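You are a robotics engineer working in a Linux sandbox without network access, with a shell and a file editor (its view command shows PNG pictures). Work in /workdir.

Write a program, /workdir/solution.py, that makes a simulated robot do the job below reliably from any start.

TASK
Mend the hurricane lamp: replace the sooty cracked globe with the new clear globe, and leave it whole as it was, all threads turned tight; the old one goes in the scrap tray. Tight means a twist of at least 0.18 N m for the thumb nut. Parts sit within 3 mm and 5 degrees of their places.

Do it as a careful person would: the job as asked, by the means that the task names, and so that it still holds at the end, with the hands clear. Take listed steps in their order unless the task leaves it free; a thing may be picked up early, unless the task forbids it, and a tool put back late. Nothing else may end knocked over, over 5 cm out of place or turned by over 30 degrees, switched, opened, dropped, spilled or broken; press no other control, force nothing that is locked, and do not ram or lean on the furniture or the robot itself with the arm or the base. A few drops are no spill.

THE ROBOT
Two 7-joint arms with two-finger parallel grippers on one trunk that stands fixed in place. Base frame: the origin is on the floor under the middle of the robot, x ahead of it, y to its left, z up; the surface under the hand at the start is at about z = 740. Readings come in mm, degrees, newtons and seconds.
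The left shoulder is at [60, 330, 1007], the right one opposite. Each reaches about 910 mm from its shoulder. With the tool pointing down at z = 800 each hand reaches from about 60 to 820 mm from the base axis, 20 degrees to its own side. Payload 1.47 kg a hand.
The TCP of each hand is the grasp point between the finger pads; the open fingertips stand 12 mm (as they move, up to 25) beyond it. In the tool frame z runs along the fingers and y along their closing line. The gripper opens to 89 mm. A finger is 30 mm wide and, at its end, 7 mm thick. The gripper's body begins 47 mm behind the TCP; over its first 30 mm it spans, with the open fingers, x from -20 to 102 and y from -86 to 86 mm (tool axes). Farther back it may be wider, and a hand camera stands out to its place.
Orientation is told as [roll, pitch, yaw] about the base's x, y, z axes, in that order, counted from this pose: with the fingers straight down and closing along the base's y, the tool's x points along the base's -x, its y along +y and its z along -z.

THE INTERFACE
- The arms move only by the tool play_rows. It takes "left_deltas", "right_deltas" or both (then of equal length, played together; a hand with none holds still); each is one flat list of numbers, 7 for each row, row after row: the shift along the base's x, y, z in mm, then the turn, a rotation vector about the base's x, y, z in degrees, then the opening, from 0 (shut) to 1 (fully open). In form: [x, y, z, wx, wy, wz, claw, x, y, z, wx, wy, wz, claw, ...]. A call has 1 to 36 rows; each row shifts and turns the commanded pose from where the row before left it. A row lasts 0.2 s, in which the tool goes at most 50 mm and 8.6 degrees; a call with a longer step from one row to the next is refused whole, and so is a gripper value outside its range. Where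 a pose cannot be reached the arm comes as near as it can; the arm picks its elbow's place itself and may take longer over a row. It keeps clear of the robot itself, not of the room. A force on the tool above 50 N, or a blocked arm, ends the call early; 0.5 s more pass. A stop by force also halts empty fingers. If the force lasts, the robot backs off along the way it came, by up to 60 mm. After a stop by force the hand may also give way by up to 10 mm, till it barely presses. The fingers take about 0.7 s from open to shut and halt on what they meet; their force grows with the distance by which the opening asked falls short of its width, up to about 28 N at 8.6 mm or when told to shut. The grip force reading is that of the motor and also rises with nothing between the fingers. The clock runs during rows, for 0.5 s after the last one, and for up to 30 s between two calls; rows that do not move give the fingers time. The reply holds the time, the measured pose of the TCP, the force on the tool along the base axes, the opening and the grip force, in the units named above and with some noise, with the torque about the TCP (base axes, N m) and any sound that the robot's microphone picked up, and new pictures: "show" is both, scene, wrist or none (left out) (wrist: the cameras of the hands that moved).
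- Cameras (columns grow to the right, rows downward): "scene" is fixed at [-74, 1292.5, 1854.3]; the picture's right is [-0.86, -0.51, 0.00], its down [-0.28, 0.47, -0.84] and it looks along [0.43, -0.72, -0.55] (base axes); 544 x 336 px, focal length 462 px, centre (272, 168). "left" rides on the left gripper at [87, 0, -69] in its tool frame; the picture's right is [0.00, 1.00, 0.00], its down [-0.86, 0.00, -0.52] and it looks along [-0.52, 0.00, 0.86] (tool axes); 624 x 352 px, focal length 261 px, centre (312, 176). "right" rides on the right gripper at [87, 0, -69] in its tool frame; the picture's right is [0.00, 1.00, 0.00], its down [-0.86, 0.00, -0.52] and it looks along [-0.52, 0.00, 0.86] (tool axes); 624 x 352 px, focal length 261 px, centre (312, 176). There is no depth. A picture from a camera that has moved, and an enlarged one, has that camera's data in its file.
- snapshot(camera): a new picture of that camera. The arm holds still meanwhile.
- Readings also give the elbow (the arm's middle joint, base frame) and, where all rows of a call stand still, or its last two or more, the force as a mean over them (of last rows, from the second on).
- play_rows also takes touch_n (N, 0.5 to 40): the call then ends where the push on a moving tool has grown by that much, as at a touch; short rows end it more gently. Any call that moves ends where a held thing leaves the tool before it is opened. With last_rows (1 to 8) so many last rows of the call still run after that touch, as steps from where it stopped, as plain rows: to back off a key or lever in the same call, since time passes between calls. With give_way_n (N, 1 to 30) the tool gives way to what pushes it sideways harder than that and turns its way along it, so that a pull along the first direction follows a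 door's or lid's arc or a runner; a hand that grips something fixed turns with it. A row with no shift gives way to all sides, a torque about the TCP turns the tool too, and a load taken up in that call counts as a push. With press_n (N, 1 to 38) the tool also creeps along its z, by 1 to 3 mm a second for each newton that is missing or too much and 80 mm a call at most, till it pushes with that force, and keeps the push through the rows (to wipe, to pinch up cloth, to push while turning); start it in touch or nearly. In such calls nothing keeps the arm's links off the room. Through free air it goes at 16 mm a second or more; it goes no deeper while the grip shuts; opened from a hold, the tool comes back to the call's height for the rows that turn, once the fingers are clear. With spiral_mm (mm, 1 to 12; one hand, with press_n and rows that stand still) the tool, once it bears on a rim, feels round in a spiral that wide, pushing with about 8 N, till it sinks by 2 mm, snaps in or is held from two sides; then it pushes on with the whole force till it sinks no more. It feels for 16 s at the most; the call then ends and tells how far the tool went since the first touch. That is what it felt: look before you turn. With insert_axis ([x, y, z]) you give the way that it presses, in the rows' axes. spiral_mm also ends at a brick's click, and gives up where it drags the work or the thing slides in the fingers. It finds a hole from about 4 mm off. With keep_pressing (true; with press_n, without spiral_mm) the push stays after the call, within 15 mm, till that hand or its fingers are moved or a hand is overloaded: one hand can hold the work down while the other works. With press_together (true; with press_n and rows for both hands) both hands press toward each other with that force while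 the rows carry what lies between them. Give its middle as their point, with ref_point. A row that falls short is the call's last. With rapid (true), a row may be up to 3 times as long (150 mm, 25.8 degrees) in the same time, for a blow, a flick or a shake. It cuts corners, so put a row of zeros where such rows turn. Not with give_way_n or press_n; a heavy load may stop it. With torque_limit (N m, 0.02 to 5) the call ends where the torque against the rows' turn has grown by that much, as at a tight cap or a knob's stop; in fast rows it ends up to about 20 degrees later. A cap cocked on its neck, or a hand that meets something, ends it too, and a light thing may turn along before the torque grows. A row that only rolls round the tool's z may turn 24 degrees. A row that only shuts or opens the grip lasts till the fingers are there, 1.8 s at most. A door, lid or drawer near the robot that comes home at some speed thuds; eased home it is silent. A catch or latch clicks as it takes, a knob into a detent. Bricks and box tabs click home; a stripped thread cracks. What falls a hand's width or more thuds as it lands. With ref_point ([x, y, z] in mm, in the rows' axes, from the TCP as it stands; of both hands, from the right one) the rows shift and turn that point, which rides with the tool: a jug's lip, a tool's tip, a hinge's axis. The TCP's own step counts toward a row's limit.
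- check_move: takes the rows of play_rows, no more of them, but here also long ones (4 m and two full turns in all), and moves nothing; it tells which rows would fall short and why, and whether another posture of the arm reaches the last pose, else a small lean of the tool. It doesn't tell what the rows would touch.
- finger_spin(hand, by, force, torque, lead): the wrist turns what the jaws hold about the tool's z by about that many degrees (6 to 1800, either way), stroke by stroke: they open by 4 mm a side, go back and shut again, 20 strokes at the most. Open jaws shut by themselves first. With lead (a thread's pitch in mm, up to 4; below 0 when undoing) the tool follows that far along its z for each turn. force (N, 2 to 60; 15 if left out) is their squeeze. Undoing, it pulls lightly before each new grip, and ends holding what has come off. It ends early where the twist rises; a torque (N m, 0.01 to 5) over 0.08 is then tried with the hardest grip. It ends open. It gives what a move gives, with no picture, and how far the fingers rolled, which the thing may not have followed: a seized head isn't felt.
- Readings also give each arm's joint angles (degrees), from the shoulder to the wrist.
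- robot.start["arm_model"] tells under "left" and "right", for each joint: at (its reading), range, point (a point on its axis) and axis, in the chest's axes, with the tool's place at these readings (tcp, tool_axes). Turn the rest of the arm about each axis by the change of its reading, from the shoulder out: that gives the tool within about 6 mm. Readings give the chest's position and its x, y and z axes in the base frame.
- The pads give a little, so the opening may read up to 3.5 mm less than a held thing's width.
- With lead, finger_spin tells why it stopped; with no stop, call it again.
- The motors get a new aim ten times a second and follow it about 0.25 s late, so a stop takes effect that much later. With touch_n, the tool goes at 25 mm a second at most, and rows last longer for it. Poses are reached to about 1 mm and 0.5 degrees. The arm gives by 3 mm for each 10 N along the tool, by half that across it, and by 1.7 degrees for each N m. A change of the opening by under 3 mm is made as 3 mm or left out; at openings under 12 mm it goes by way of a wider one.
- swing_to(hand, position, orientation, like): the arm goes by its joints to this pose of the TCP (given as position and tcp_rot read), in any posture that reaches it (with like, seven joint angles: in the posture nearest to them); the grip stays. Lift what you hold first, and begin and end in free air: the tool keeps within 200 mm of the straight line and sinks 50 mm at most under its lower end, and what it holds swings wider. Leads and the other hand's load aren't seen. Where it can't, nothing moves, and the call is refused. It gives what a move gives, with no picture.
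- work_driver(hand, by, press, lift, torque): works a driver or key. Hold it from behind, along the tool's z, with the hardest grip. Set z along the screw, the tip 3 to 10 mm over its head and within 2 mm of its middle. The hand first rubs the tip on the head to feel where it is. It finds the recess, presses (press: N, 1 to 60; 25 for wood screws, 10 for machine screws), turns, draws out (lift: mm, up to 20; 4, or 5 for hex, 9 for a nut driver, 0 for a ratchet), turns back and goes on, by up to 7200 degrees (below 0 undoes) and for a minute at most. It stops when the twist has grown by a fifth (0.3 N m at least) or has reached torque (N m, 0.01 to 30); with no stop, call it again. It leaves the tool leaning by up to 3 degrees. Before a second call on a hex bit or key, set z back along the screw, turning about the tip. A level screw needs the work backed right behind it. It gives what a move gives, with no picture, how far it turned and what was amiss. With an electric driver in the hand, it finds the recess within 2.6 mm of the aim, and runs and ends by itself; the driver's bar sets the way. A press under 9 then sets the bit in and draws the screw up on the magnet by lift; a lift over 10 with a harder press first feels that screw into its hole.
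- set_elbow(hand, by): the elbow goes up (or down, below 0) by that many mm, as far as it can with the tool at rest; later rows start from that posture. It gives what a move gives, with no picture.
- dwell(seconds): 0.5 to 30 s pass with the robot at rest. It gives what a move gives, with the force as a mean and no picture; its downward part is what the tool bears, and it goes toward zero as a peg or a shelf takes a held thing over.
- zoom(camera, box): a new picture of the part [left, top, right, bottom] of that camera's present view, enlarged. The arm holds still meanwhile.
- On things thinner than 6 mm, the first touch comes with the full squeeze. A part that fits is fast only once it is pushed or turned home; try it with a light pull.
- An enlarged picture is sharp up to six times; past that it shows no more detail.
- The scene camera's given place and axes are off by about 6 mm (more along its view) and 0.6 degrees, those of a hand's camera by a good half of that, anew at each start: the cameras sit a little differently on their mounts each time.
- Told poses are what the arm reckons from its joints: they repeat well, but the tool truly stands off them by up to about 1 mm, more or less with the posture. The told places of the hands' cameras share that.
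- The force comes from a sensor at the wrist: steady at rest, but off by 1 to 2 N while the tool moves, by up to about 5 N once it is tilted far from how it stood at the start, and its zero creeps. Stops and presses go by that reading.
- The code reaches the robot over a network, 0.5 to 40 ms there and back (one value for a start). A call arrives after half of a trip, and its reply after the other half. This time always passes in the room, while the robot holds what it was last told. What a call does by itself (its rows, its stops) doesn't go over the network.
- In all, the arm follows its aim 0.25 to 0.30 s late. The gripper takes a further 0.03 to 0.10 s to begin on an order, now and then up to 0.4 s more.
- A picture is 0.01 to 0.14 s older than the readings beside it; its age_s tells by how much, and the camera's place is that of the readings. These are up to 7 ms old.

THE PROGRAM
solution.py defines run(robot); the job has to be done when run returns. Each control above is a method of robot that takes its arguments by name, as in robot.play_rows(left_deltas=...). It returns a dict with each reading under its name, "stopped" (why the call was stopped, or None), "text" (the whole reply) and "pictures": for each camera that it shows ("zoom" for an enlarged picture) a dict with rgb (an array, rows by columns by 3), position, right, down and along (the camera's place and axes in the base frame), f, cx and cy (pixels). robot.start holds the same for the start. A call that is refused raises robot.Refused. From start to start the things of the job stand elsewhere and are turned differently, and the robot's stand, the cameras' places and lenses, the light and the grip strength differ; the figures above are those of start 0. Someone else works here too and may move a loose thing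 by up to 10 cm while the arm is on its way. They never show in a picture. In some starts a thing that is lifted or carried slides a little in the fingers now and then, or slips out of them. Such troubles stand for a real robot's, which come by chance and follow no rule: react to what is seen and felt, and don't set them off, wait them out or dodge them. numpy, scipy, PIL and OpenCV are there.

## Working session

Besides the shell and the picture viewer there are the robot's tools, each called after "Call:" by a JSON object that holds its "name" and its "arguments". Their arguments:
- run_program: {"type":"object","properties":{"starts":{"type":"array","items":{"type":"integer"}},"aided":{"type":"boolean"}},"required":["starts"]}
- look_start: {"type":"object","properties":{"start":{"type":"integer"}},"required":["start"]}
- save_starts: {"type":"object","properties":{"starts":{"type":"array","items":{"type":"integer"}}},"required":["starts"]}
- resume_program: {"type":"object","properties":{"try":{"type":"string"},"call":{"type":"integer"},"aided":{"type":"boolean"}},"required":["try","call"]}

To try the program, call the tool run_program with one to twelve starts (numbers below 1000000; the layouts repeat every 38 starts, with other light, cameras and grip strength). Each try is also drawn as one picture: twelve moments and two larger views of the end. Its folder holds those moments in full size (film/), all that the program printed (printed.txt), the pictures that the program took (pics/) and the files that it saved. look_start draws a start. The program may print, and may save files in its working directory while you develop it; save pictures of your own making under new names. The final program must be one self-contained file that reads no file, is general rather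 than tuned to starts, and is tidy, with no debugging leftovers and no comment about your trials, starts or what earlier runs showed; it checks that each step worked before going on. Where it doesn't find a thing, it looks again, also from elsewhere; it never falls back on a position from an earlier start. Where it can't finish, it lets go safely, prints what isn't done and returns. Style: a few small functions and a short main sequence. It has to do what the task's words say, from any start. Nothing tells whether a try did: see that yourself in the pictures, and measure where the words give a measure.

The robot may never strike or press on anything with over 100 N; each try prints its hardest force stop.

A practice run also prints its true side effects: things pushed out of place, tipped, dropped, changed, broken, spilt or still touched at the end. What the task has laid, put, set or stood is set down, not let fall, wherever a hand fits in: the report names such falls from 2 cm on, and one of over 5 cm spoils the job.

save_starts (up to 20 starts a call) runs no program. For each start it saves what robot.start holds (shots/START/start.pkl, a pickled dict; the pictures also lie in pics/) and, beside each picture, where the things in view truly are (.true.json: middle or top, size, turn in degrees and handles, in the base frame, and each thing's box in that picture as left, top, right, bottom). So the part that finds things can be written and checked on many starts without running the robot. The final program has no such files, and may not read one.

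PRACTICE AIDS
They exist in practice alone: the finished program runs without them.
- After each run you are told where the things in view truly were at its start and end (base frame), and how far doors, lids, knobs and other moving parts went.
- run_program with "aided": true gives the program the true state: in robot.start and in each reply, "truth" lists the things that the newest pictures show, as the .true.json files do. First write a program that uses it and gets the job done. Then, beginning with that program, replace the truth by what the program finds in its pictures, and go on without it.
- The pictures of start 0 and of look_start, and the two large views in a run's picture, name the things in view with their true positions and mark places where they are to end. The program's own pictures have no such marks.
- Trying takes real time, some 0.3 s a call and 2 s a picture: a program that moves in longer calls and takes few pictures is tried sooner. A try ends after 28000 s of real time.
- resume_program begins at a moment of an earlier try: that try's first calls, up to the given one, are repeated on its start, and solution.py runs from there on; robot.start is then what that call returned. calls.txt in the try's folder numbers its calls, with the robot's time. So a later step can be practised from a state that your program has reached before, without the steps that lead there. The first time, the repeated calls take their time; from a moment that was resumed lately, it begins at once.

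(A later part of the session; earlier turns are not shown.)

```bash
cd /workdir; sed -n 1,520p p3.py
```

```text
# ---------------------------------------------------------------- the things

Form = namedtuple("Form", "shape bulk width hold ahead", defaults=(0, 0, 0))


class Thing:
    """Something on the table, with the forms in which it may be found.

    A form gives its shape, its bulk as upright cylinders (offset, bearing, radius, bottom, top), the width across which
    the fingers take it, and how far over and ahead of its foot the TCP then is. `undone` counts a nut's turns off its seat,
    `tilt` is 90 for one on edge and 180 for one upside down, and `misses` are places where a close look did not find it.
    """

    def __init__(self, name, *forms, fitted=False):
        self.name, self.forms = name, forms
        self.foot, self.yaw, self.tilt, self.undone, self.misses = None, 0.0, 0, 0.0, []
        self.fitted, self.lost, self.stiff = fitted, False, fitted
        self.take_form(forms[0])

    def take_form(self, form):
        self.shape, self.bulk, self.width, self.hold, self.ahead = form

    def columns(self):
        return [(*(self.foot + offset * unit(self.yaw + turn))[:2], radius, self.foot[2] + bottom, self.foot[2] + top)
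                for offset, turn, radius, bottom, top in self.bulk]

    def underside(self):
        return np.array([at((x, y), bottom) + radius * unit(angle)
                         for x, y, radius, bottom, _ in self.columns() for angle in np.arange(0, 360, 800 / radius)])


LAMP_BULK = [(0, 0, 64, 0, 22), (0, 0, 52, 22, 32), (0, 0, 36, 32, 66), (0, 0, 16, 66, 105),
             (68, 0, 7, 30, 182), (68, 180, 7, 30, 182)]
TRAY_BULK = [(0, 0, 75, 0, 25)] + [(60, turn, 33, 0, 25) for turn in (45, 135, 225, 315)]
CROWN_BULK = [(0, 0, 34, 0, 30), (0, 0, 23, 30, 49), (0, 0, 14, 49, 72)] + [(arm, 0, 13, 8, 13) for arm in (-68, -46, 46, 68)]
GLOBE_BULK = [(0, 0, 28, 0, 110), (0, 0, 39, 22, 80)]
FALLEN_BULK = [(-25, 0, 34, 0, 77), (0, 0, 39, 0, 77), (45, 0, 30, 0, 58)]
NUT_BULK = [(0, 0, 13, 0, 14)]
BY_NECK, BY_BELLY = (FALLEN_BULK, 54, 29, 57), (FALLEN_BULK, 77, 46, 0)

LOOKOUTS = [((430, 330, 1200), 15), ((520, 300, 1200), 40), ((500, 0, 1200), 40), ((420, 20, 1200), 15)]
PARKING = {"left": np.array([360.0, 500.0, 1100.0]), "right": np.array([360.0, -480.0, 1100.0])}
WORKTOP, WORKTOP_SIZE = np.array([560.0, 170.0, TABLE]), 520
HIGH = TABLE + 275
GLOBE_LIFT = 70
TIPPING = (70, -25)
NECK_HEIGHT = 104
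TAPS = [(0, 0), (0.9, 0), (0.9, 180), (0.9, 90), (0.9, 270), (1.8, 0), (1.8, 180), (1.5, 50), (1.5, 230), (1.5, 130), (1.5, 310)]


class Bench:
    """The two hands, and what is known of the things before them."""

    def __init__(self, robot):
        self.left, self.right = Hand(robot, "left"), Hand(robot, "right")
        self.lamp = Thing("lamp", Form(TANK, LAMP_BULK, 15))
        self.tray = Thing("scrap tray", Form(TRAY, TRAY_BULK))
        self.crown = Thing("crown", Form(CROWN, CROWN_BULK, 44, 49), fitted=True)
        self.old = Thing("old globe", Form(OLD_GLOBE, GLOBE_BULK, 54, 110), Form(OLD_FALLEN, *BY_BELLY), fitted=True)
        self.new = Thing("new globe", Form(NEW_GLOBE, GLOBE_BULK, 54, 110), Form(NEW_FALLEN, *BY_BELLY))
        self.nuts = [Thing("thumb nut", Form(BRASS_BIT, NUT_BULK, 26, 27), fitted=True) for _ in range(2)]
        self.parts = [self.crown, self.old, self.new, *self.nuts]
        self.views, self.first_views = [], []
        self.bad_spots, self.failed_holds, self.way_back, self.surveys = [], [], [], 0

    def post(self, nut):
        """The foot of the post that this nut belongs on."""
        return self.lamp.foot + POST_RADIUS * unit(self.lamp.yaw + 180 * self.nuts.index(nut))

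    def seat(self, part):
        if part in self.nuts:
            return at(self.post(part), NUT_SEAT + PITCH * np.clip(part.undone, 0, THREAD_TURNS))
        return at(self.lamp.foot, CROWN_SEAT if part is self.crown else GLOBE_SEAT)

    def place_lamp(self, centre, yaw):
        self.lamp.foot, self.lamp.yaw = at(centre, TABLE), self.lamp.yaw + wrap(yaw - self.lamp.yaw, 180)
        for part in self.parts:
            if part.fitted:
                part.foot, part.yaw = self.seat(part), self.lamp.yaw

    def post_shape(self):
        return NUTS if all(nut.fitted for nut in self.nuts) else POSTS

    def columns(self, *but):
        """All that is in the way: the things that are not in hand, and the right arm while it is at the lamp."""
        but = [*but, self.left.load, self.right.load]
        things = [thing for thing in (self.lamp, self.tray, *self.parts) if thing.foot is not None and thing not in but]
        return np.array([column for thing in things + [self.right] * bool(self.way_back) for column in thing.columns()])


# ---------------------------------------------------------------- getting about

def travel(bench, hand, point, stance):
    """Rise, go across at the lowest height that clears everything (an empty hand above all things), and sink.

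    A tool that leans well to the side at either end goes across upright, so that the wrist does not wind up.
    """
    columns, here, there = bench.columns(), (hand.aim, hand.stance), (hand.within_reach(point, stance), stance)
    sideways = any(abs(s[1]) > 20 and abs(s[0] - hand.outward(p)) > 55 for p, s in (here, there))
    upright = [(p, s * [1, 0, 1]) for p, s in (here, there) if sideways and abs(stance[0] - hand.stance[0]) > 20]
    ends = [hand.clearance(*pose, columns) - 2 for pose in (here, there)]
    lowest = point[2] if hand.load or apart(point, hand.aim) < 25 else max(point[2], HIGH)
    for margin, height in product((8, 2), np.arange(lowest, lowest + 300, 10)):
        poses = [here, *((hand.within_reach(at(p, height), s), s) for p, s in (here, *upright, there)), there]
        margins = [min(margin, ends[0]), margin + 1, *[margin + 1] * len(upright), min(margin, ends[1])]
        if all(hand.way_clearance(a, b, columns) > least for a, b, least in zip(poses, poses[1:], margins)):
            break
    else:
        raise Setback("there is no free way")
    for goal, pose in poses[1:]:
        if goal is there[0] and goal[2] + 15 < min(hand.aim[2], HIGH):
            hand.creep(goal, touch=15)
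        elif np.linalg.norm(goal - hand.aim) + abs(pose - hand.stance).sum() > 1:
            hand.move(goal, pose, step=18 if hand.load else 35)


def park(bench, hand):
    point = PARKING[hand.side]
    if np.linalg.norm(hand.aim - point) > 5 or hand.stance is None:
        if hand.stance is not None and hand.stance[2] == 0:
            try:
                travel(bench, hand, point, hand.facing(point))
            except FellShort:
                upright = hand.facing(hand.aim)
                hand.swing(hand.within_reach(at(hand.aim, point[2]), upright), upright)
        hand.swing(point, hand.facing(point))


def grip_point(part, foot, stance):
    """Where the TCP takes a part that stands at `foot`."""
    axes = axes_of(stance)
    if part.bulk is GLOBE_BULK:
        return foot + part.hold * UP - 6 * axes[:, 2]
    tip, lean = tip_length(part.width), np.radians(stance[1])
    touch = axes @ [-np.clip(stance[1] / 2, -10, 10), 0, tip - 4] - part.ahead * unit(part.yaw)
    return at(foot - touch, foot[2] + part.hold - tip + tip * np.cos(lean) + 15 * abs(np.sin(lean)))


def best_stance(bench, hand, part, foot, lean, swivels=range(-150, 151, 10), others=()):
    """The stance with this lean that handles the part at `foot` with most room, or None if none will do."""
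    columns, rated = np.vstack([bench.columns(part), *others]), []
    for swivel in swivels:
        stance = hand.facing(foot, swivel, lean)
        point = grip_point(part, foot, stance)
        lifted = point + (GLOBE_LIFT * UP + 20 * unit(hand.outward(foot)) if part.bulk is GLOBE_BULK else 15 * UP)
        back = point - 55 * axes_of(stance)[:, 2]
        if hand.reaches(point, stance) and hand.reaches(lifted, stance) and hand.at_ease(point, stance):
            above = np.linspace(point, hand.within_reach(at(point, HIGH), stance), 9)
            room = min(hand.clearance(p, stance, columns, part.width + 18) for p in (*above, back))
            if room > 4 + abs(lean) / 5:
                rated.append((min(room, 25) - abs(swivel) / 15, stance))
    return max(rated, key=lambda pair: pair[0])[1] if rated else None


def plan_carry(bench, hands, part, target):
    """The hand that needs the least lean to carry the part to the target, the left for choice, and its stances at both ends."""
    choices = sorted(product(range(-12, 61, 4), hands), key=lambda pair: abs(pair[0] - 1) + 14 * (pair[1] is bench.right))
    for lean, hand in [*choices, *product((-18, -24, -30), hands)]:
        stances = [best_stance(bench, hand, part, foot, lean) for foot in (part.foot, target)]
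        if all(stance is not None for stance in stances):
            return hand, *stances
    raise Setback(f"the {part.name} is out of reach")


def bare_table(views):
    """Places on the table, and how far round each of them it is bare."""
    points = grid(WORKTOP, WORKTOP_SIZE, 2)
    bare = np.max([view.sample("bare", points) * view.sample("seen", points) for view in views], 0)
    patches = ndimage.label(ndimage.gaussian_filter(bare, 1) > 0.4)[0]
    table = patches == np.bincount(patches[patches > 0], minlength=2).argmax()
    return points[::10, ::10], 2 * ndimage.distance_transform_edt(table)[::10, ::10]


def free_spot(bench, hand, part, lean):
    """A bare place near the lamp and handy for the left hand, and the stance in which this hand sets the part down there.

    Whatever else the survey shows on the table is taken to be tall, unless that leaves no place.
    """
    (points, free), columns = bare_table(bench.views), bench.columns(part)
    known = np.min([apart(points, (x, y)) - radius - 15 for x, y, radius, *_ in [*columns, *bench.bad_spots]], 0)
    clutter = points[(free == 0) & (ndimage.maximum_filter(free, 3) > 0) & (known > 15)]
    room = np.minimum(free, known) - part.bulk[0][2]
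    span, way = apart(points, SHOULDER["left"]), apart(points, bench.lamp.foot)
    fit = (room > 25) & (span > (450 if part.tilt else 350)) & (span < 660) & (way > 150)
    spots = points[fit][np.argsort((way - 2 * np.minimum(room, 70) + 0.2 * span)[fit])]
    uses = [(hand, lean), (bench.left, 0), (bench.left, TIPPING[0])][:3 if part.tilt == 180 else 2]
    for height, spot in product((125, 40), spots):
        others = [(x, y, 5, TABLE, TABLE + height) for x, y, _ in clutter[apart(clutter, spot) < 380]]
        if all(best_stance(bench, user, part, spot, needed, others=others) is not None for user, needed in uses):
            stance = best_stance(bench, hand, part, spot, lean, others=others)
            if hand.clearance(grip_point(part, spot, stance), stance, np.vstack([columns, *others]), 60) > 20:
                return spot, stance
    raise Setback(f"there is no free place for the {part.name}")


# ---------------------------------------------------------------- finding things

def survey(bench):
    """Look over the whole table from several places, and find the lamp."""
    hand, views = bench.left, []
    park(bench, bench.right)
    if hand.stance is not None:
        park(bench, hand)
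    hand.swing(LOOKOUTS[0][0], (0, LOOKOUTS[0][1], 0))
    hand.open(FULL_GAP)
    aside = 110 * np.sin(2.2 * bench.surveys)
    for (x, y, z), lean in LOOKOUTS:
        hand.move(np.array([x, y + aside, z]), (0, lean, 0))
        views.append(hand.look())
    bench.views, bench.surveys = views, bench.surveys + 1
    centre, _, score = TANK.find(views, WORKTOP, WORKTOP_SIZE)
    centre, yaw, post_score = bench.post_shape().find(views, centre, 15)
    if score < 0.35 or post_score < 0.2:
        raise Setback("the lamp is not in sight")
    bench.place_lamp(centre, yaw)


def calibrate(bench):
    """Work out how the left camera really sits on its mount, from the two nuts seen from several sides."""
    hand, centre, sightings = bench.left, bench.lamp.foot, []
    near = min((bench.post(nut) for nut in bench.nuts), key=lambda post: apart(post, SHOULDER["left"]))
    side_on = wrap(bench.lamp.yaw + 90 - hand.outward(centre), 180)
    hand.open(40)
    for point, height, swivel in [(centre, 330, side_on), (centre, 275, side_on), (near, 275, 125),
                                  (near, 240, 125), (near, 240, 0), (near, 240, -125), (near, 275, -125)]:
        travel(bench, hand, at(point, TABLE + height), hand.facing(point, swivel))
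        view = hand.look()
        for side, nut in zip((1, -1), bench.nuts):
            foot, _, score = NUT.find([view], bench.seat(nut), 20)
            if score > 0.8:
                with suppress(Setback):
                    top, _ = fit_circle(view, "gold", foot + NUT_HEIGHT * UP, 12.6)
                    sightings.append((view, side, view.pixel(top), 0.0015 * np.linalg.norm(top - view.origin)))
        if not sightings:
            raise Setback("the lamp is not where it was")

    def misfit(guess):
        errors = [guess[:3] / 4, guess[3:6] / 0.35]
        for view, side, pixel, spread in sightings:
            view.remount(guess[:6])
            seen = view.on_level(pixel, NUT_SEAT + NUT_HEIGHT) - side * POST_RADIUS * unit(guess[8])
            errors.append((seen[:2] - guess[6:8]) / spread)
        return np.concatenate(errors)

    fit = least_squares(misfit, [*hand.mount, *centre[:2], bench.lamp.yaw], loss="soft_l1")
    if len(sightings) < 8 or np.sqrt(np.mean(fit.fun ** 2)) > 3:
        raise Setback("the nuts do not stand where the lamp was seen")
    hand.mount = fit.x[:6]
    for view in bench.views:
        view.remount(hand.mount)
    bench.place_lamp(fit.x[6:8], fit.x[8])


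def search(bench, thing, views):
    """Find a loose thing anywhere on the table in these views, most readily near where it was.

    What looked like a loose nut or a fallen globe in the first survey is something else.
    """
    places, free = bare_table(bench.first_views)
    found, low, high = [], places[free > 20].min(0) - 35, places[free > 20].max(0) + 35
    for form, z in product(thing.forms, (TABLE, TRAY_FLOOR) if thing in bench.parts else (TABLE,)):
        points, score, yaw = form.shape.scores(views, at(WORKTOP, z), WORKTOP_SIZE)
        score *= np.all((low < points) & (points < high), -1)
        if form.bulk in (NUT_BULK, FALLEN_BULK):
            score -= ndimage.maximum_filter(form.shape.scores(bench.first_views, at(WORKTOP, z), WORKTOP_SIZE)[1], 9)
        if thing in bench.nuts:
            other = next(nut for nut in bench.nuts if nut is not thing)
            score *= (apart(points, bench.lamp.foot) > 70) & (other.lost | (apart(points, other.foot) > 20))
        if thing.foot is not None and not thing.lost:
            score *= 1 - 0.5 * ramp(apart(points, thing.foot), 120, 200)
        for place in thing.misses:
            score *= 1 - 0.4 * (apart(points, place) < 20)
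        best = np.unravel_index(score.argmax(), score.shape)
        found.append((score[best], points[best], float(yaw[best]), form))
    score, foot, yaw, form = max(found, key=lambda entry: entry[0])
    if score < 0.25:
        raise Setback(f"the {thing.name} is not in sight")
    in_tray = thing is not bench.tray and apart(foot, bench.tray.foot) < 65
    thing.foot, thing.yaw = at(foot, TRAY_FLOOR if in_tray else TABLE), yaw
    thing.take_form(form)
    thing.fitted = thing.lost = False


def still_on_lamp(bench, part):
    seat = bench.seat(part)
    if part in bench.nuts:
        return NUT.find(bench.views, seat, 6)[2] > 0.5
    if part is bench.crown:
        return plan(bench.views, "blue", grid(seat + 47 * UP, 12, 3)).mean() > 0.75
    return RIM.find(bench.views, seat, 8)[2] > 0.45


def take_stock(bench):
    """Find everything that is not on the lamp."""
    bench.first_views = bench.first_views or bench.views
    search(bench, bench.tray, bench.views)
    for part in sorted(bench.parts, key=lambda p: p.lost):
        if part.lost and still_on_lamp(bench, part):
            part.foot, part.fitted, part.lost = bench.seat(part), True, False
        elif not part.fitted:
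            search(bench, part, bench.views)


def look_down(bench, point, height):
    """Look with the left camera from straight above the point, or as nearly so as the arm reaches."""
    hand = bench.left
    stances = [hand.facing(point, swivel, 16) for swivel in (0, 50, 100, 150)]
    poses = [(point + height * UP - axes_of(stance) @ CAMERA, stance) for stance in stances]
    travel(bench, hand, *max(poses, key=lambda pose: hand.reaches(*pose)))
    return hand.look()


def measure_lamp(bench):
    """Look at both post tops from close by, and from other places if a loose nut lies behind one of them."""
    hand = bench.left
    for back in (0, 35, 70):
        centre = bench.lamp.foot
        stance = hand.facing(centre, wrap(bench.lamp.yaw + 90 - hand.outward(centre), 180))
        travel(bench, hand, at(centre - back * unit(stance[0]), HIGH), stance)
        view = hand.zoom(hand.look(), [at(bench.post(nut), STUD_TIP) for nut in bench.nuts], 35)
        for nut in bench.nuts:
            if not nut.fitted:
                view.hide(np.array([nut.foot + 19 * unit(angle) + z * UP for angle in range(0, 360, 45) for z in (0, 20)]))
        centre, yaw, score = bench.post_shape().find([view], centre, 12)
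        if score > 0.7:
            bench.place_lamp(centre, yaw)
            with suppress(Setback):
                tops = [nut_top(view, nut.foot) if nut.fitted else stud_tip(view, bench.post(nut)) for nut in bench.nuts]
                if abs(apart(*tops) - 2 * POST_RADIUS) < 2:
                    bench.place_lamp(np.mean(tops, 0), bearing(tops[0] - tops[1]))
                    return view
    raise Setback("the lamp is not where it was")


def nut_top(view, guess):
    foot, _, score = NUT.find([view], guess, 18)
    if score < 0.5:
        raise Setback("a thumb nut is not where it was")
    return fit_circle(view, "gold", foot + NUT_HEIGHT * UP, 12.6)[0]


def sight_nut(hand, view, nut, foot):
    """The true foot of a nut seen near `foot`. Its top face tells which way up it lies: the collar casts a shadow."""
    nut.tilt = 90
    if nut.fitted or NUT.find([view], foot, 8)[2] > 0.8:
        view = hand.zoom(view, foot + NUT_HEIGHT * UP, 30)
        foot = nut_top(view, foot)
        face = view.sample("light", foot + np.array([[r * unit(a) for a in range(0, 360, 4)] for r in (5, 6, 7)]))
        nut.tilt = 0 if nut.fitted or np.percentile(face, 5) > 0.5 * np.median(face) else 180
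    return foot


def pinpoint(bench, hand, part, stance):
    """Bring the open hand close over a part and measure where and how it stands; look again if it is not where it was."""
    hand.open(part.width + 18)
    rise = 35 if part in bench.nuts else 70 if part is bench.crown else 50
    for tolerance in (6, 2.5, 2.5, 2.5, 2.5, 2.5):
        travel(bench, hand, grip_point(part, part.foot, stance) - rise * axes_of(stance)[:, 2], stance)
        view = hand.look()
        foot, yaw, score = part.shape.find([view], part.foot, 12 if part.fitted else 30)
        if score < 0.3:
            break
        if part in bench.nuts:
            foot = sight_nut(hand, view, part, foot)
        elif part is bench.crown:
            part.yaw += wrap(yaw - part.yaw, 180)
        elif part is bench.new and hand is bench.left:
            rim = foot + GLOBE_HEIGHT * UP
            foot = fit_circle(hand.zoom(view, rim, 35), "light", rim, 25.7, edge=0)[0]
        elif hand is bench.right and apart(foot, part.foot) < 12:
            return
        shift, part.foot = apart(foot, part.foot), at(foot, part.foot[2])
        if shift < tolerance:
            return
    part.misses.append(part.foot)
    raise Setback(f"the {part.name} is not where it was")


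# ---------------------------------------------------------------- handling

def pick(bench, hand, part, stance, lift):
    hand.open(part.width + 18)
    point = grip_point(part, part.foot, stance)
    hand.move(hand.within_reach(point - 32 * axes_of(stance)[:, 2], stance), stance, step=15)
    hand.creep(point)
    hand.grasp(part)
    hand.take(part)
    part.fitted = False
    hand.move(hand.aim + lift * UP, step=8)


def set_down(bench, hand, foot, stance, rim=0):
    """Stand the load at `foot`, inside a rim of that height, let go and draw back."""
    part, point = hand.load, hand.carrying_to(foot, stance)
    travel(bench, hand, point + (rim + hand.sag + 8) * UP, stance)
    if hand.lower(point) > hand.sag + 5:
        raise Setback(f"the {part.name} does not come to rest where it should")
    let_go(hand, foot[2])


def let_go(hand, level):
    part = hand.load
    hand.release()
    part.foot[2] = level
    hand.move(hand.within_reach(hand.aim - 55 * hand.axes[:, 2], hand.stance), step=15)


def put_aside(bench, hand):
    spot, stance = free_spot(bench, hand, hand.load, hand.stance[1])
    bench.bad_spots.append((*spot[:2], 0))
    set_down(bench, hand, spot, stance)
    bench.bad_spots.pop()


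def fetch(bench, part):
    """Bring a loose part to a place with room all round."""
    hand, stance, _ = plan_carry(bench, [bench.left, bench.right], part, part.foot)
    if hand is bench.right:
        park(bench, bench.left)
    pinpoint(bench, hand, part, stance)
    pick(bench, hand, part, stance, 15)
    put_aside(bench, hand)
    park(bench, bench.right)


def plan_or_fetch(bench, hands, part, target):
    with suppress(Setback):
        return plan_carry(bench, hands, part, target)
    if not part.fitted:
        fetch(bench, part)
    return plan_carry(bench, hands, part, target)


def tap_home(hand, point, snag):
    """Lower the load over a stud, whose tip is `snag` above the point; where it lands on the tip, try a little aside."""
    for offset, angle in TAPS:
        aim = point + offset * unit(hand.stance[0] + angle)
        hand.move(at(hand.aim, point[2] + snag + 4), step=5)
        hand.settle(aim + (snag + 4) * UP)
        if hand.lower(at(hand.aim, point[2]), tries=2) < 3:
            return
    raise Setback(f"the {hand.load.name} does not go down over the stud")


def gate(bench, hand, stance, toward):
    """The point beside the lamp, between its posts, through which a globe goes in or out."""
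    columns = bench.columns()
    points = [hand.carrying_to(at(bench.lamp.foot + span * unit(bench.lamp.yaw + turn), GLOBE_SEAT + GLOBE_LIFT), stance)
              for span, turn in product((118, 95, 70), (90, -90))]
    best = min(points, key=lambda p: (not hand.reaches(p, stance), apart(p, toward) - 30 * min(hand.clearance(p, stance, columns), 12)))
    return hand.within_reach(best, stance)


def post_grips(bench, nuts):
    """Ways (firmness, point, stance) for the right hand to hold a post while these nuts are turned.

    Another post than theirs holds the lamp best; their own holds it better at its bend than higher up, where it is round.
    """
    hand = bench.right
    for owner in bench.nuts:
        post = bench.post(owner)
        for height, swivel, lean in product((85, 110, 135), (-60, -50, -40, -30, -20, 20, 30, 40, 50, 60), range(45, 86, 10)):
            stance = np.array([hand.outward(post) + swivel, lean, 180])
            yield 0 if owner in nuts else 2, at(post, TABLE + height) - 10 * axes_of(stance)[:, 2], stance
        swivel = wrap(bearing(bench.lamp.foot - post) - hand.outward(post))
        if len(nuts) == 1 and abs(swivel) < 70:
            stance = np.array([hand.outward(post) + swivel, 48, 180])
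            yield 1, at(post + 16 * unit(stance[0]), TABLE + 42.5) - tip_length(14) * axes_of(stance)[:, 2], stance


@contextmanager
def lamp_held(bench, nuts):
    """Hold a post in the right hand, so that the lamp stands still while these nuts are turned."""
    hand, columns, rated = bench.right, bench.columns(), []
    left_hand = [(*bench.post(nut)[:2], radius, NUT_SEAT + bottom, 1500) for nut in nuts for radius, bottom in ((42, 0), (110, 70))]
    crowd = np.vstack([columns, left_hand, (0, 0, 2000, 0, TABLE - 5)])
    for firmness, point, stance in post_grips(bench, nuts):
        back = point - 70 * axes_of(stance)[:, 2]
        way = [at(back, HIGH + 35), back, point]
        if all(hand.reaches(p, stance) for p in way) and hand.clearance(point, stance, crowd, 32) > 2:
            room = min(hand.way_clearance((way[0], stance), (back, stance), columns, 32),
                       hand.way_clearance((back, stance), (point, stance), crowd, 32))
            ease = min(STRETCHED - hand.stretch(point, stance), 30) / 15 - abs(stance[0] - hand.outward(point)) / 40
            failures = sum(np.linalg.norm(way[0] - start) < 30 for start in bench.failed_holds)
            if room > 2.5:
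                rated.append((10 * firmness + min(room, 7) + ease - 6 * failures, way, stance))
    park(bench, bench.left)
    hand.open(32)
    for _, way, stance in sorted(rated, key=lambda entry: -entry[0]):
        side = 1 if stance[0] > hand.outward(way[2]) else -1
        with suppress(Setback):
            hand.swing(way[0], stance, wrist=(110 * side, 30, 60 * side))
            break
    else:
        raise Setback("the right hand cannot get at the lamp")
    bench.failed_holds.append(way[0])
    bench.way_back = way[:1]
    hand.move(way[1], step=20)
    bench.way_back = way[:2]
    hand.creep(way[2])
    hand.grasp(bench.lamp)
    yield
    bench.failed_holds.pop()
    free_lamp(bench)


def free_lamp(bench):
    hand = bench.right
    if bench.way_back:
        park(bench, bench.left)
        hand.open(32)
    while bench.way_back:
        hand.move(bench.way_back.pop(), step=15)
    park(bench, hand)


# ---------------------------------------------------------------- the nuts

def close_on_nut(bench, nut, swivel):
```

```bash
cd /workdir; sed -n 520,960p p3.py
```

```text
def close_on_nut(bench, nut, swivel):
    """Put the open left fingers round a nut on the lamp."""
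    hand = bench.left
    pinpoint(bench, hand, nut, hand.facing(nut.foot))
    hand.swivel_to(swivel)
    hand.settle(nut.foot + (nut.hold + 16) * UP)
    hand.creep(at(hand.aim, nut.foot[2] + nut.hold))
    hand.grasp(nut)


def regrip(bench, nut, swivel):
    hand = bench.left
    nut.foot[2] = bench.seat(nut)[2]
    hand.open(36)
    hand.swivel_to(swivel)
    hand.settle(nut.foot + nut.hold * UP)
    hand.grasp(nut)


def turn_nut(hand, nut, angle, **options):
    """One stroke that follows the thread; False if the twist ended it."""
    before = hand.stance[0]
    free = hand.roll(angle, PITCH * angle / 360 - 0.3 * (abs(angle) > 90), **options)
    nut.undone += (hand.stance[0] - before) / 360
    return free


def leave_nut(hand):
    hand.open(40)
    hand.move(hand.within_reach(hand.aim + 45 * UP, hand.stance), step=15)


def holds_fast(hand):
    """Pull lightly at what is in the fingers; go back if it does not give."""
    start = hand.aim
    hand.move(at(start, hand.pos[2] + 3), step=1.5, rest=3)
    fast = hand.force[2] - hand.idle_force[2] < -1.5
    if fast:
        hand.move(start, step=1.5)
    return fast


def loosen_nuts(bench):
    """Break the nuts that are stiff loose, while the right hand holds the lamp."""
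    hand, nuts = bench.left, [nut for nut in bench.nuts if nut.stiff]
    if nuts:
        measure_lamp(bench)
        with lamp_held(bench, nuts):
            for nut in nuts:
                close_on_nut(bench, nut, -60)
                turn_nut(hand, nut, 120, turn=10)
                nut.stiff = False
                leave_nut(hand)


def remove_nut(bench, nut):
    hand = bench.left
    if not nut.fitted:
        return
    loosen_nuts(bench)
    close_on_nut(bench, nut, -160)
    strokes = 0
    while nut.undone < THREAD_TURNS or holds_fast(hand):
        if strokes:
            regrip(bench, nut, -160)
        if strokes == 14 or not turn_nut(hand, nut, 320, torque_limit=0.13):
            nut.stiff = True
            raise Setback("a thumb nut binds")
        strokes += 1
    nut.foot, nut.fitted, nut.undone = hand.pos - (nut.hold + 0.5) * UP, False, THREAD_TURNS
    hand.take(nut)
    hand.move(hand.within_reach(hand.aim + 14 * UP, hand.stance), step=4)
    put_aside(bench, hand)


def tip_nut(bench, nut, stance, lean):
    """Take a loose nut in this stance and set it down with another lean, so that it comes to lie a quarter turn on."""
    hand = bench.left
    travel(bench, hand, grip_point(nut, nut.foot, stance) + 40 * UP, stance)
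    pick(bench, hand, nut, stance, 30)
    spot, swivel = nut.foot, stance[0] - hand.outward(nut.foot)
    stance = best_stance(bench, hand, nut, spot, lean, [swivel]) if stance[1] else None
    if stance is None:
        spot, stance = free_spot(bench, hand, nut, lean)
    hand.load_foot = (spot - grip_point(nut, spot, stance)) @ axes_of(stance)
    travel(bench, hand, hand.carrying_to(spot, stance) + 35 * UP, stance)
    set_down(bench, hand, spot, stance)
    park(bench, hand)


def edge_stance(bench, nut):
    """The stance that takes a nut that is on edge with its collar away from the camera, if any."""
    hand, view = bench.left, look_down(bench, nut.foot, 220)
    foot, nut.yaw, score = NUT_ON_EDGE.find([hand.zoom(view, nut.foot + 12 * UP, 40)], nut.foot, 12)
    if score > 0.4:
        nut.foot = foot
        return best_stance(bench, hand, nut, foot, 0, [np.clip(wrap(nut.yaw - hand.outward(foot)), -160, 160)])


def lay_nut_flat(bench, nut):
    """See that a loose nut lies collar down and free, and give the stance that takes it."""
    hand = bench.left
    for _ in range(8):
        stance = best_stance(bench, hand, nut, nut.foot, 0)
        if stance is not None:
            pinpoint(bench, hand, nut, stance)
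            if nut.tilt == 0:
                return stance
            stance = edge_stance(bench, nut) if nut.tilt == 90 else None
        if stance is not None:
            tip_nut(bench, nut, stance, 60)
            continue
        fetch(bench, nut)
        stance = best_stance(bench, hand, nut, nut.foot, TIPPING[0])
        if nut.tilt == 180 and stance is not None:
            tip_nut(bench, nut, stance, TIPPING[1])
    raise Setback("a thumb nut will not lie flat")


def start_nut(bench, nut):
    """Set a nut on its stud and give it its first turns."""
    hand = bench.left
    remove_nut(bench, nut)
    pick(bench, hand, nut, lay_nut_flat(bench, nut), 15)
    seat = bench.seat(nut)
    travel(bench, hand, seat + (nut.hold + 28) * UP, hand.facing(seat, 150))
    top = hand.pos + hand.axes @ hand.load_foot + NUT_HEIGHT * UP
    view = hand.zoom(hand.look(), [top, at(seat, STUD_TIP)], 18)
    tip = fit_circle(view, "light", stud_tip(view, seat), 2.0)[0]
    hole, radius = fit_circle(view, "light", NUT_HOLE.find([view], top, 5)[0], 3.85, edge=-1)
    if radius < 3.72:
        raise Setback("a thumb nut has slid in the fingers")
    tap_home(hand, at(tip - (hole - hand.pos), seat[2] + nut.hold), STUD_TIP - seat[2])
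    hand.load, nut.fitted, nut.foot = None, True, at(tip, seat[2])
    hand.move(hand.aim, press_n=3, rest=1)
    turn_nut(hand, nut, -300, torque_limit=0.15)
    regrip(bench, nut, 150)
    turn_nut(hand, nut, -300, torque_limit=0.15)
    if not holds_fast(hand):
        nut.foot, nut.fitted, nut.undone = hand.pos - nut.hold * UP, False, THREAD_TURNS
        hand.take(nut)
        raise Setback("a thumb nut has not caught its thread")
    leave_nut(hand)


def run_down(bench, nut):
    """Turn a nut down its thread until it meets the crown."""
    for _ in range(10):
        if not turn_nut(bench.left, nut, -300, turn=24 if nut.undone > 1.5 else 8, torque_limit=0.1) and nut.undone < 1.5:
            return
        regrip(bench, nut, 150)
    raise Setback("a thumb nut does not run down")


def nip_up(hand):
    """Turn a seated nut on in short steps, well past the twist that counts as tight, and tell the highest twist felt."""
    twists = []
    for _ in range(35):
        hand.roll(-4, rest=1)
        twist = hand.twist - hand.idle_twist
        if twists or (twist > TIGHT and hand.gap < NUT_FLATS + 0.7):
            twists.append(twist)
        if len(twists) == 5:
            break
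    return max(twists, default=0)


def tighten_nut(bench, nut):
    measure_lamp(bench)
    with lamp_held(bench, [nut]):
        close_on_nut(bench, nut, 150)
        run_down(bench, nut)
        regrip(bench, nut, 70)
        if nip_up(bench.left) < 1.2 * TIGHT:
            raise Setback("a thumb nut does not come tight")
        leave_nut(bench.left)


# ---------------------------------------------------------------- crown and globes

def crown_stance(bench):
    """The upright stance that takes the crown with its arms along the closing line, so that the camera sees both holes."""
    hand, crown = bench.left, bench.crown
    swivel = wrap(crown.yaw + 90 - hand.outward(crown.foot), 180)
    return best_stance(bench, hand, crown, crown.foot, 0, [swivel, swivel - 180, swivel + 180])


def sight_crown(hand):
    """Measure by its two holes how the crown really sits in the fingers."""
    crown, arms = hand.load, unit(hand.stance[0] + hand.load_yaw)
    holes = hand.pos + hand.axes @ hand.load_foot + 13 * UP + POST_RADIUS * np.array([arms, -arms])
    view = hand.zoom(hand.look(), holes, 20)
    holes = np.array([fit_circle(view, "blue light", CROWN_HOLE.find([view], hole, 26)[0], 3.7, edge=-1)[0] for hole in holes])
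    holes = view.origin + (holes - view.origin) * 2 * POST_RADIUS / apart(*holes)
    crown.foot, crown.yaw = holes.mean(0) - 13 * UP, bearing(holes[0] - holes[1])
    _, aside, below = (crown.foot - hand.pos) @ hand.axes
    if abs(aside) > 3 or not -3 < below - crown.hold < SLIDE + 5:
        raise Setback("the crown hangs badly in the fingers")
    hand.take(crown)


def remove_crown(bench):
    hand, crown = bench.left, bench.crown
    if crown.fitted:
        measure_lamp(bench)
        hand.open(crown.width + 18)
        travel(bench, hand, at(crown.foot, HIGH), hand.stance)
        pick(bench, hand, crown, hand.stance, 26 + SLIDE)
        put_aside(bench, hand)


def fit_crown(bench):
    hand, crown, lamp = bench.left, bench.crown, bench.lamp
    remove_crown(bench)
    if crown_stance(bench) is None:
        fetch(bench, crown)
    pinpoint(bench, hand, crown, best_stance(bench, hand, crown, crown.foot, 0))
    stance = crown_stance(bench)
    if stance is None:
        raise Setback("the crown is hemmed in")
    pick(bench, hand, crown, stance, 15)
    measure_lamp(bench)
    sight_crown(hand)
    stance = hand.stance + [wrap(lamp.yaw - crown.yaw, 180), 0, 0]
    point = hand.carrying_to(bench.seat(crown), stance)
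    hand.move(point + 26 * UP, stance, step=10)
    tap_home(hand, point, STUD_TIP - CROWN_SEAT - 8)
    crown.fitted = True
    let_go(hand, CROWN_SEAT)
    measure_lamp(bench)


def fallen_grip(bench, globe):
    """A hand and stance that take a fallen globe: by its neck where there is room for that, or else by its belly, if at all."""
    grips = [*product([BY_NECK], (-10, 0), [0]), *product([BY_BELLY], (0, 12, -12, 24, 36, 48), (0, 180))]
    for (grip, lean, turn), hand in product(grips, (bench.left, bench.right)):
        globe.take_form(Form(globe.shape, *grip))
        swivel = np.clip(wrap(globe.yaw + turn - hand.outward(globe.foot)), -160, 160)
        stance = best_stance(bench, hand, globe, globe.foot, lean, [swivel])
        if stance is not None:
            return hand, stance
    return None, None


def plan_push(bench, globe):
    """The hand, starting point, stance and stroke with which shut fingertips push a fallen globe lengthwise to where there is room."""
    columns, tips = bench.columns(globe), Thing("fingertips", Form(None, [], -18, 52))
    for lean, hand, (turn, behind) in product((0, -10, 10, -20, 20, -30, 30, 45), (bench.left, bench.right), ((0, 88), (180, 108))):
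        way = unit(globe.yaw + turn)
        start, passed = globe.foot - behind * way, [columns - [*span * way, 0, 0] for span in (40, 80)]
        end = globe.foot + 60 * way
        if (apart(columns, end) - columns[:, 2]).min() > 45 and apart(end, SHOULDER[hand.side]) < 780:
            stance = best_stance(bench, hand, tips, start, lean, others=passed)
            if stance is not None:
                return hand, grip_point(tips, start, stance), stance, 85 * way
    raise Setback(f"the {globe.name} lies where no hand can get at it")


def push_clear(bench, globe):
    hand, point, stance, stroke = plan_push(bench, globe)
    park(bench, bench.left if hand is bench.right else bench.right)
    hand.open(0)
    travel(bench, hand, point, stance)
    hand.move(hand.within_reach(point + stroke, stance), step=3, touch_n=8)
    globe.foot = globe.foot + 0.7 * at(hand.pos - point, 0)
    hand.move(hand.aim - stroke / 8 + 10 * UP, step=5)
    park(bench, bench.right)


def stand_up(bench, globe):
    """If a globe has fallen over, take it by its neck and stand it up with a level hand; lay it in the open first if need be."""
    for _ in range(6):
        if globe.bulk is FALLEN_BULK:
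            search(bench, globe, [look_down(bench, globe.foot, 330)])
        if globe.bulk is GLOBE_BULK:
            return
        hand, stance = fallen_grip(bench, globe)
        if hand is None:
            push_clear(bench, globe)
            continue
        if hand is bench.right:
            park(bench, bench.left)
        hand.open(globe.width + 18)
        travel(bench, hand, grip_point(globe, globe.foot, stance) - 32 * axes_of(stance)[:, 2], stance)
        pick(bench, hand, globe, stance, 15)
        if globe.ahead:
            globe.take_form(globe.forms[0])
            spot, stance = free_spot(bench, hand, globe, 90)
            hand.load_foot = -NECK_HEIGHT * UP @ axes_of(stance)
            set_down(bench, hand, spot, stance)
        else:
            put_aside(bench, hand)
        park(bench, hand)
    raise Setback(f"the {globe.name} will not stand")


def sight_tray(bench, hand, stance):
    """Make sure of the tray from beside it, where the globe in the hand does not hide it."""
    tray, columns = bench.tray, bench.columns()
    points = [hand.within_reach(hand.carrying_to(at(tray.foot + span * unit(stance[0] + turn), TABLE + 135), stance), stance)
              for span, turn in product((130, 95), (90, -90))]
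    travel(bench, hand, min(points, key=lambda p: apart(p, hand.aim) - 30 * min(hand.clearance(p, stance, columns), 12)), stance)
    foot, yaw, score = TRAY.find([hand.look()], tray.foot, 130)
    if score < (0.25 if apart(foot, tray.foot) < 20 else 0.5):
        raise Setback("the scrap tray is not where it was")
    tray.foot, tray.yaw = foot, yaw


def scrap_old_globe(bench):
    old, tray = bench.old, bench.tray
    if old.bulk is FALLEN_BULK and old.foot[2] == TRAY_FLOOR:
        return
    stand_up(bench, old)
    hand, start, end = plan_or_fetch(bench, [bench.left, bench.right], old, at(tray.foot, TRAY_FLOOR))
    from_lamp = old.fitted
    if hand is bench.right:
        if from_lamp:
            pinpoint(bench, bench.left, old, plan_carry(bench, [bench.left], old, old.foot)[1])
        park(bench, bench.left)
    pinpoint(bench, hand, old, start)
    pick(bench, hand, old, start, GLOBE_LIFT if from_lamp else 15)
    if from_lamp:
        hand.move(gate(bench, hand, start, tray.foot), step=15)
    sight_tray(bench, hand, end)
    set_down(bench, hand, at(tray.foot, TRAY_FLOOR), end, 23)
    if OLD_GLOBE.find([hand.look()], old.foot, 15)[2] < 0.25:
        raise Setback("the old globe does not stand in the tray")
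    park(bench, bench.right)


def fit_new_globe(bench):
    hand, new, lamp = bench.left, bench.new, bench.lamp
    if not new.fitted:
        stand_up(bench, new)
        measure_lamp(bench)
        _, start, end = plan_or_fetch(bench, [hand], new, bench.seat(new))
        pinpoint(bench, hand, new, start)
        pick(bench, hand, new, start, 12)
        travel(bench, hand, gate(bench, hand, end, new.foot), end)
        hand.move(hand.carrying_to(bench.seat(new) + GLOBE_LIFT * UP, end), step=15)
        if GALLERY.find([hand.look()], lamp.foot, 6)[2] < 0.3:
            raise Setback("the lamp is not where it was")
        seat_globe(bench, hand)
    for _ in range(3):
        view = measure_lamp(bench)
        foot = RIM.find([view], bench.seat(new), 8)[0]
        rim, _ = fit_circle(view, "light", foot + GLOBE_HEIGHT * UP, 25.7, edge=0)
        if apart(rim, lamp.foot) < 1.5:
            return
        new.foot = at(rim, GLOBE_SEAT)
        stance = plan_carry(bench, [hand], new, new.foot)[1]
        travel(bench, hand, at(lamp.foot, HIGH), stance)
        pick(bench, hand, new, stance, 5)
        seat_globe(bench, hand)
    raise Setback("the new globe does not stand in the middle of the lamp")


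def seat_globe(bench, hand):
    point = hand.carrying_to(bench.seat(bench.new), hand.stance)
    hand.settle(at(point, min(hand.aim[2], point[2] + SLIDE + 12)))
    if hand.lower(at(hand.aim, point[2])) > SLIDE + 5:
        raise Setback("the new globe does not go down into its seat")
    bench.new.fitted = True
    let_go(hand, GLOBE_SEAT)


# ---------------------------------------------------------------- the job

def get_bearings(bench):
    calibrate(bench)
    take_stock(bench)


def finish(bench):
    measure_lamp(bench)
    park(bench, bench.left)


def stand_clear(bench):
    """Put down whatever is held and take both hands up."""
    for hand in (bench.left, bench.right):
        if hand.load:
            hand.sag = min(hand.sag + SLIDE, 4 * SLIDE)
            with suppress(Setback):
                hand.move(hand.within_reach(hand.aim + 25 * UP, hand.stance), step=8)
        if hand.load:
            put_aside(bench, hand)
        elif hand.stance is not None and hand.stance[2] == 0:
            hand.open(max(40, hand.gap + 10))
            with suppress(FellShort):
                hand.move(hand.within_reach(at(hand.aim, max(hand.aim[2], HIGH)), hand.stance), step=15)
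    free_lamp(bench)


def persist(bench, step, *arguments):
    """Do a step; after a setback look over the table afresh and try again."""
    for attempt in range(9):
        try:
            if attempt or not bench.views:
                stand_clear(bench)
                survey(bench)
                if step is not get_bearings:
                    take_stock(bench)
            step(bench, *arguments)
            return True
        except Setback as setback:
            print(f"{step.__name__.replace('_', ' ')}: {setback}")
    return False


def give_up(bench):
    """Put down what is held, at worst where it hangs, and open the hands."""
    if not persist(bench, stand_clear):
        for hand in (bench.left, bench.right):
            with suppress(Setback):
                if hand.load:
                    hand.move(at(hand.aim, TABLE), step=3, touch_n=3)
            with suppress(Setback):
                hand.load = None
                hand.open(hand.gap + 15)
                hand.move(hand.aim - 55 * hand.axes[:, 2], step=15)


def run(robot):
    bench = Bench(robot)
    steps = [(get_bearings,), *((remove_nut, nut) for nut in bench.nuts), (remove_crown,),
             (scrap_old_globe,), (fit_new_globe,), (fit_crown,), *((start_nut, nut) for nut in bench.nuts),
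             *((tighten_nut, nut) for nut in bench.nuts), (finish,)]
    while steps and persist(bench, *steps[0]):
        steps.pop(0)
    if steps:
        give_up(bench)
        print("Not done:", ", ".join(step[0].__name__.replace("_", " ") for step in steps))
    else:
        print("The lamp is mended.")
```

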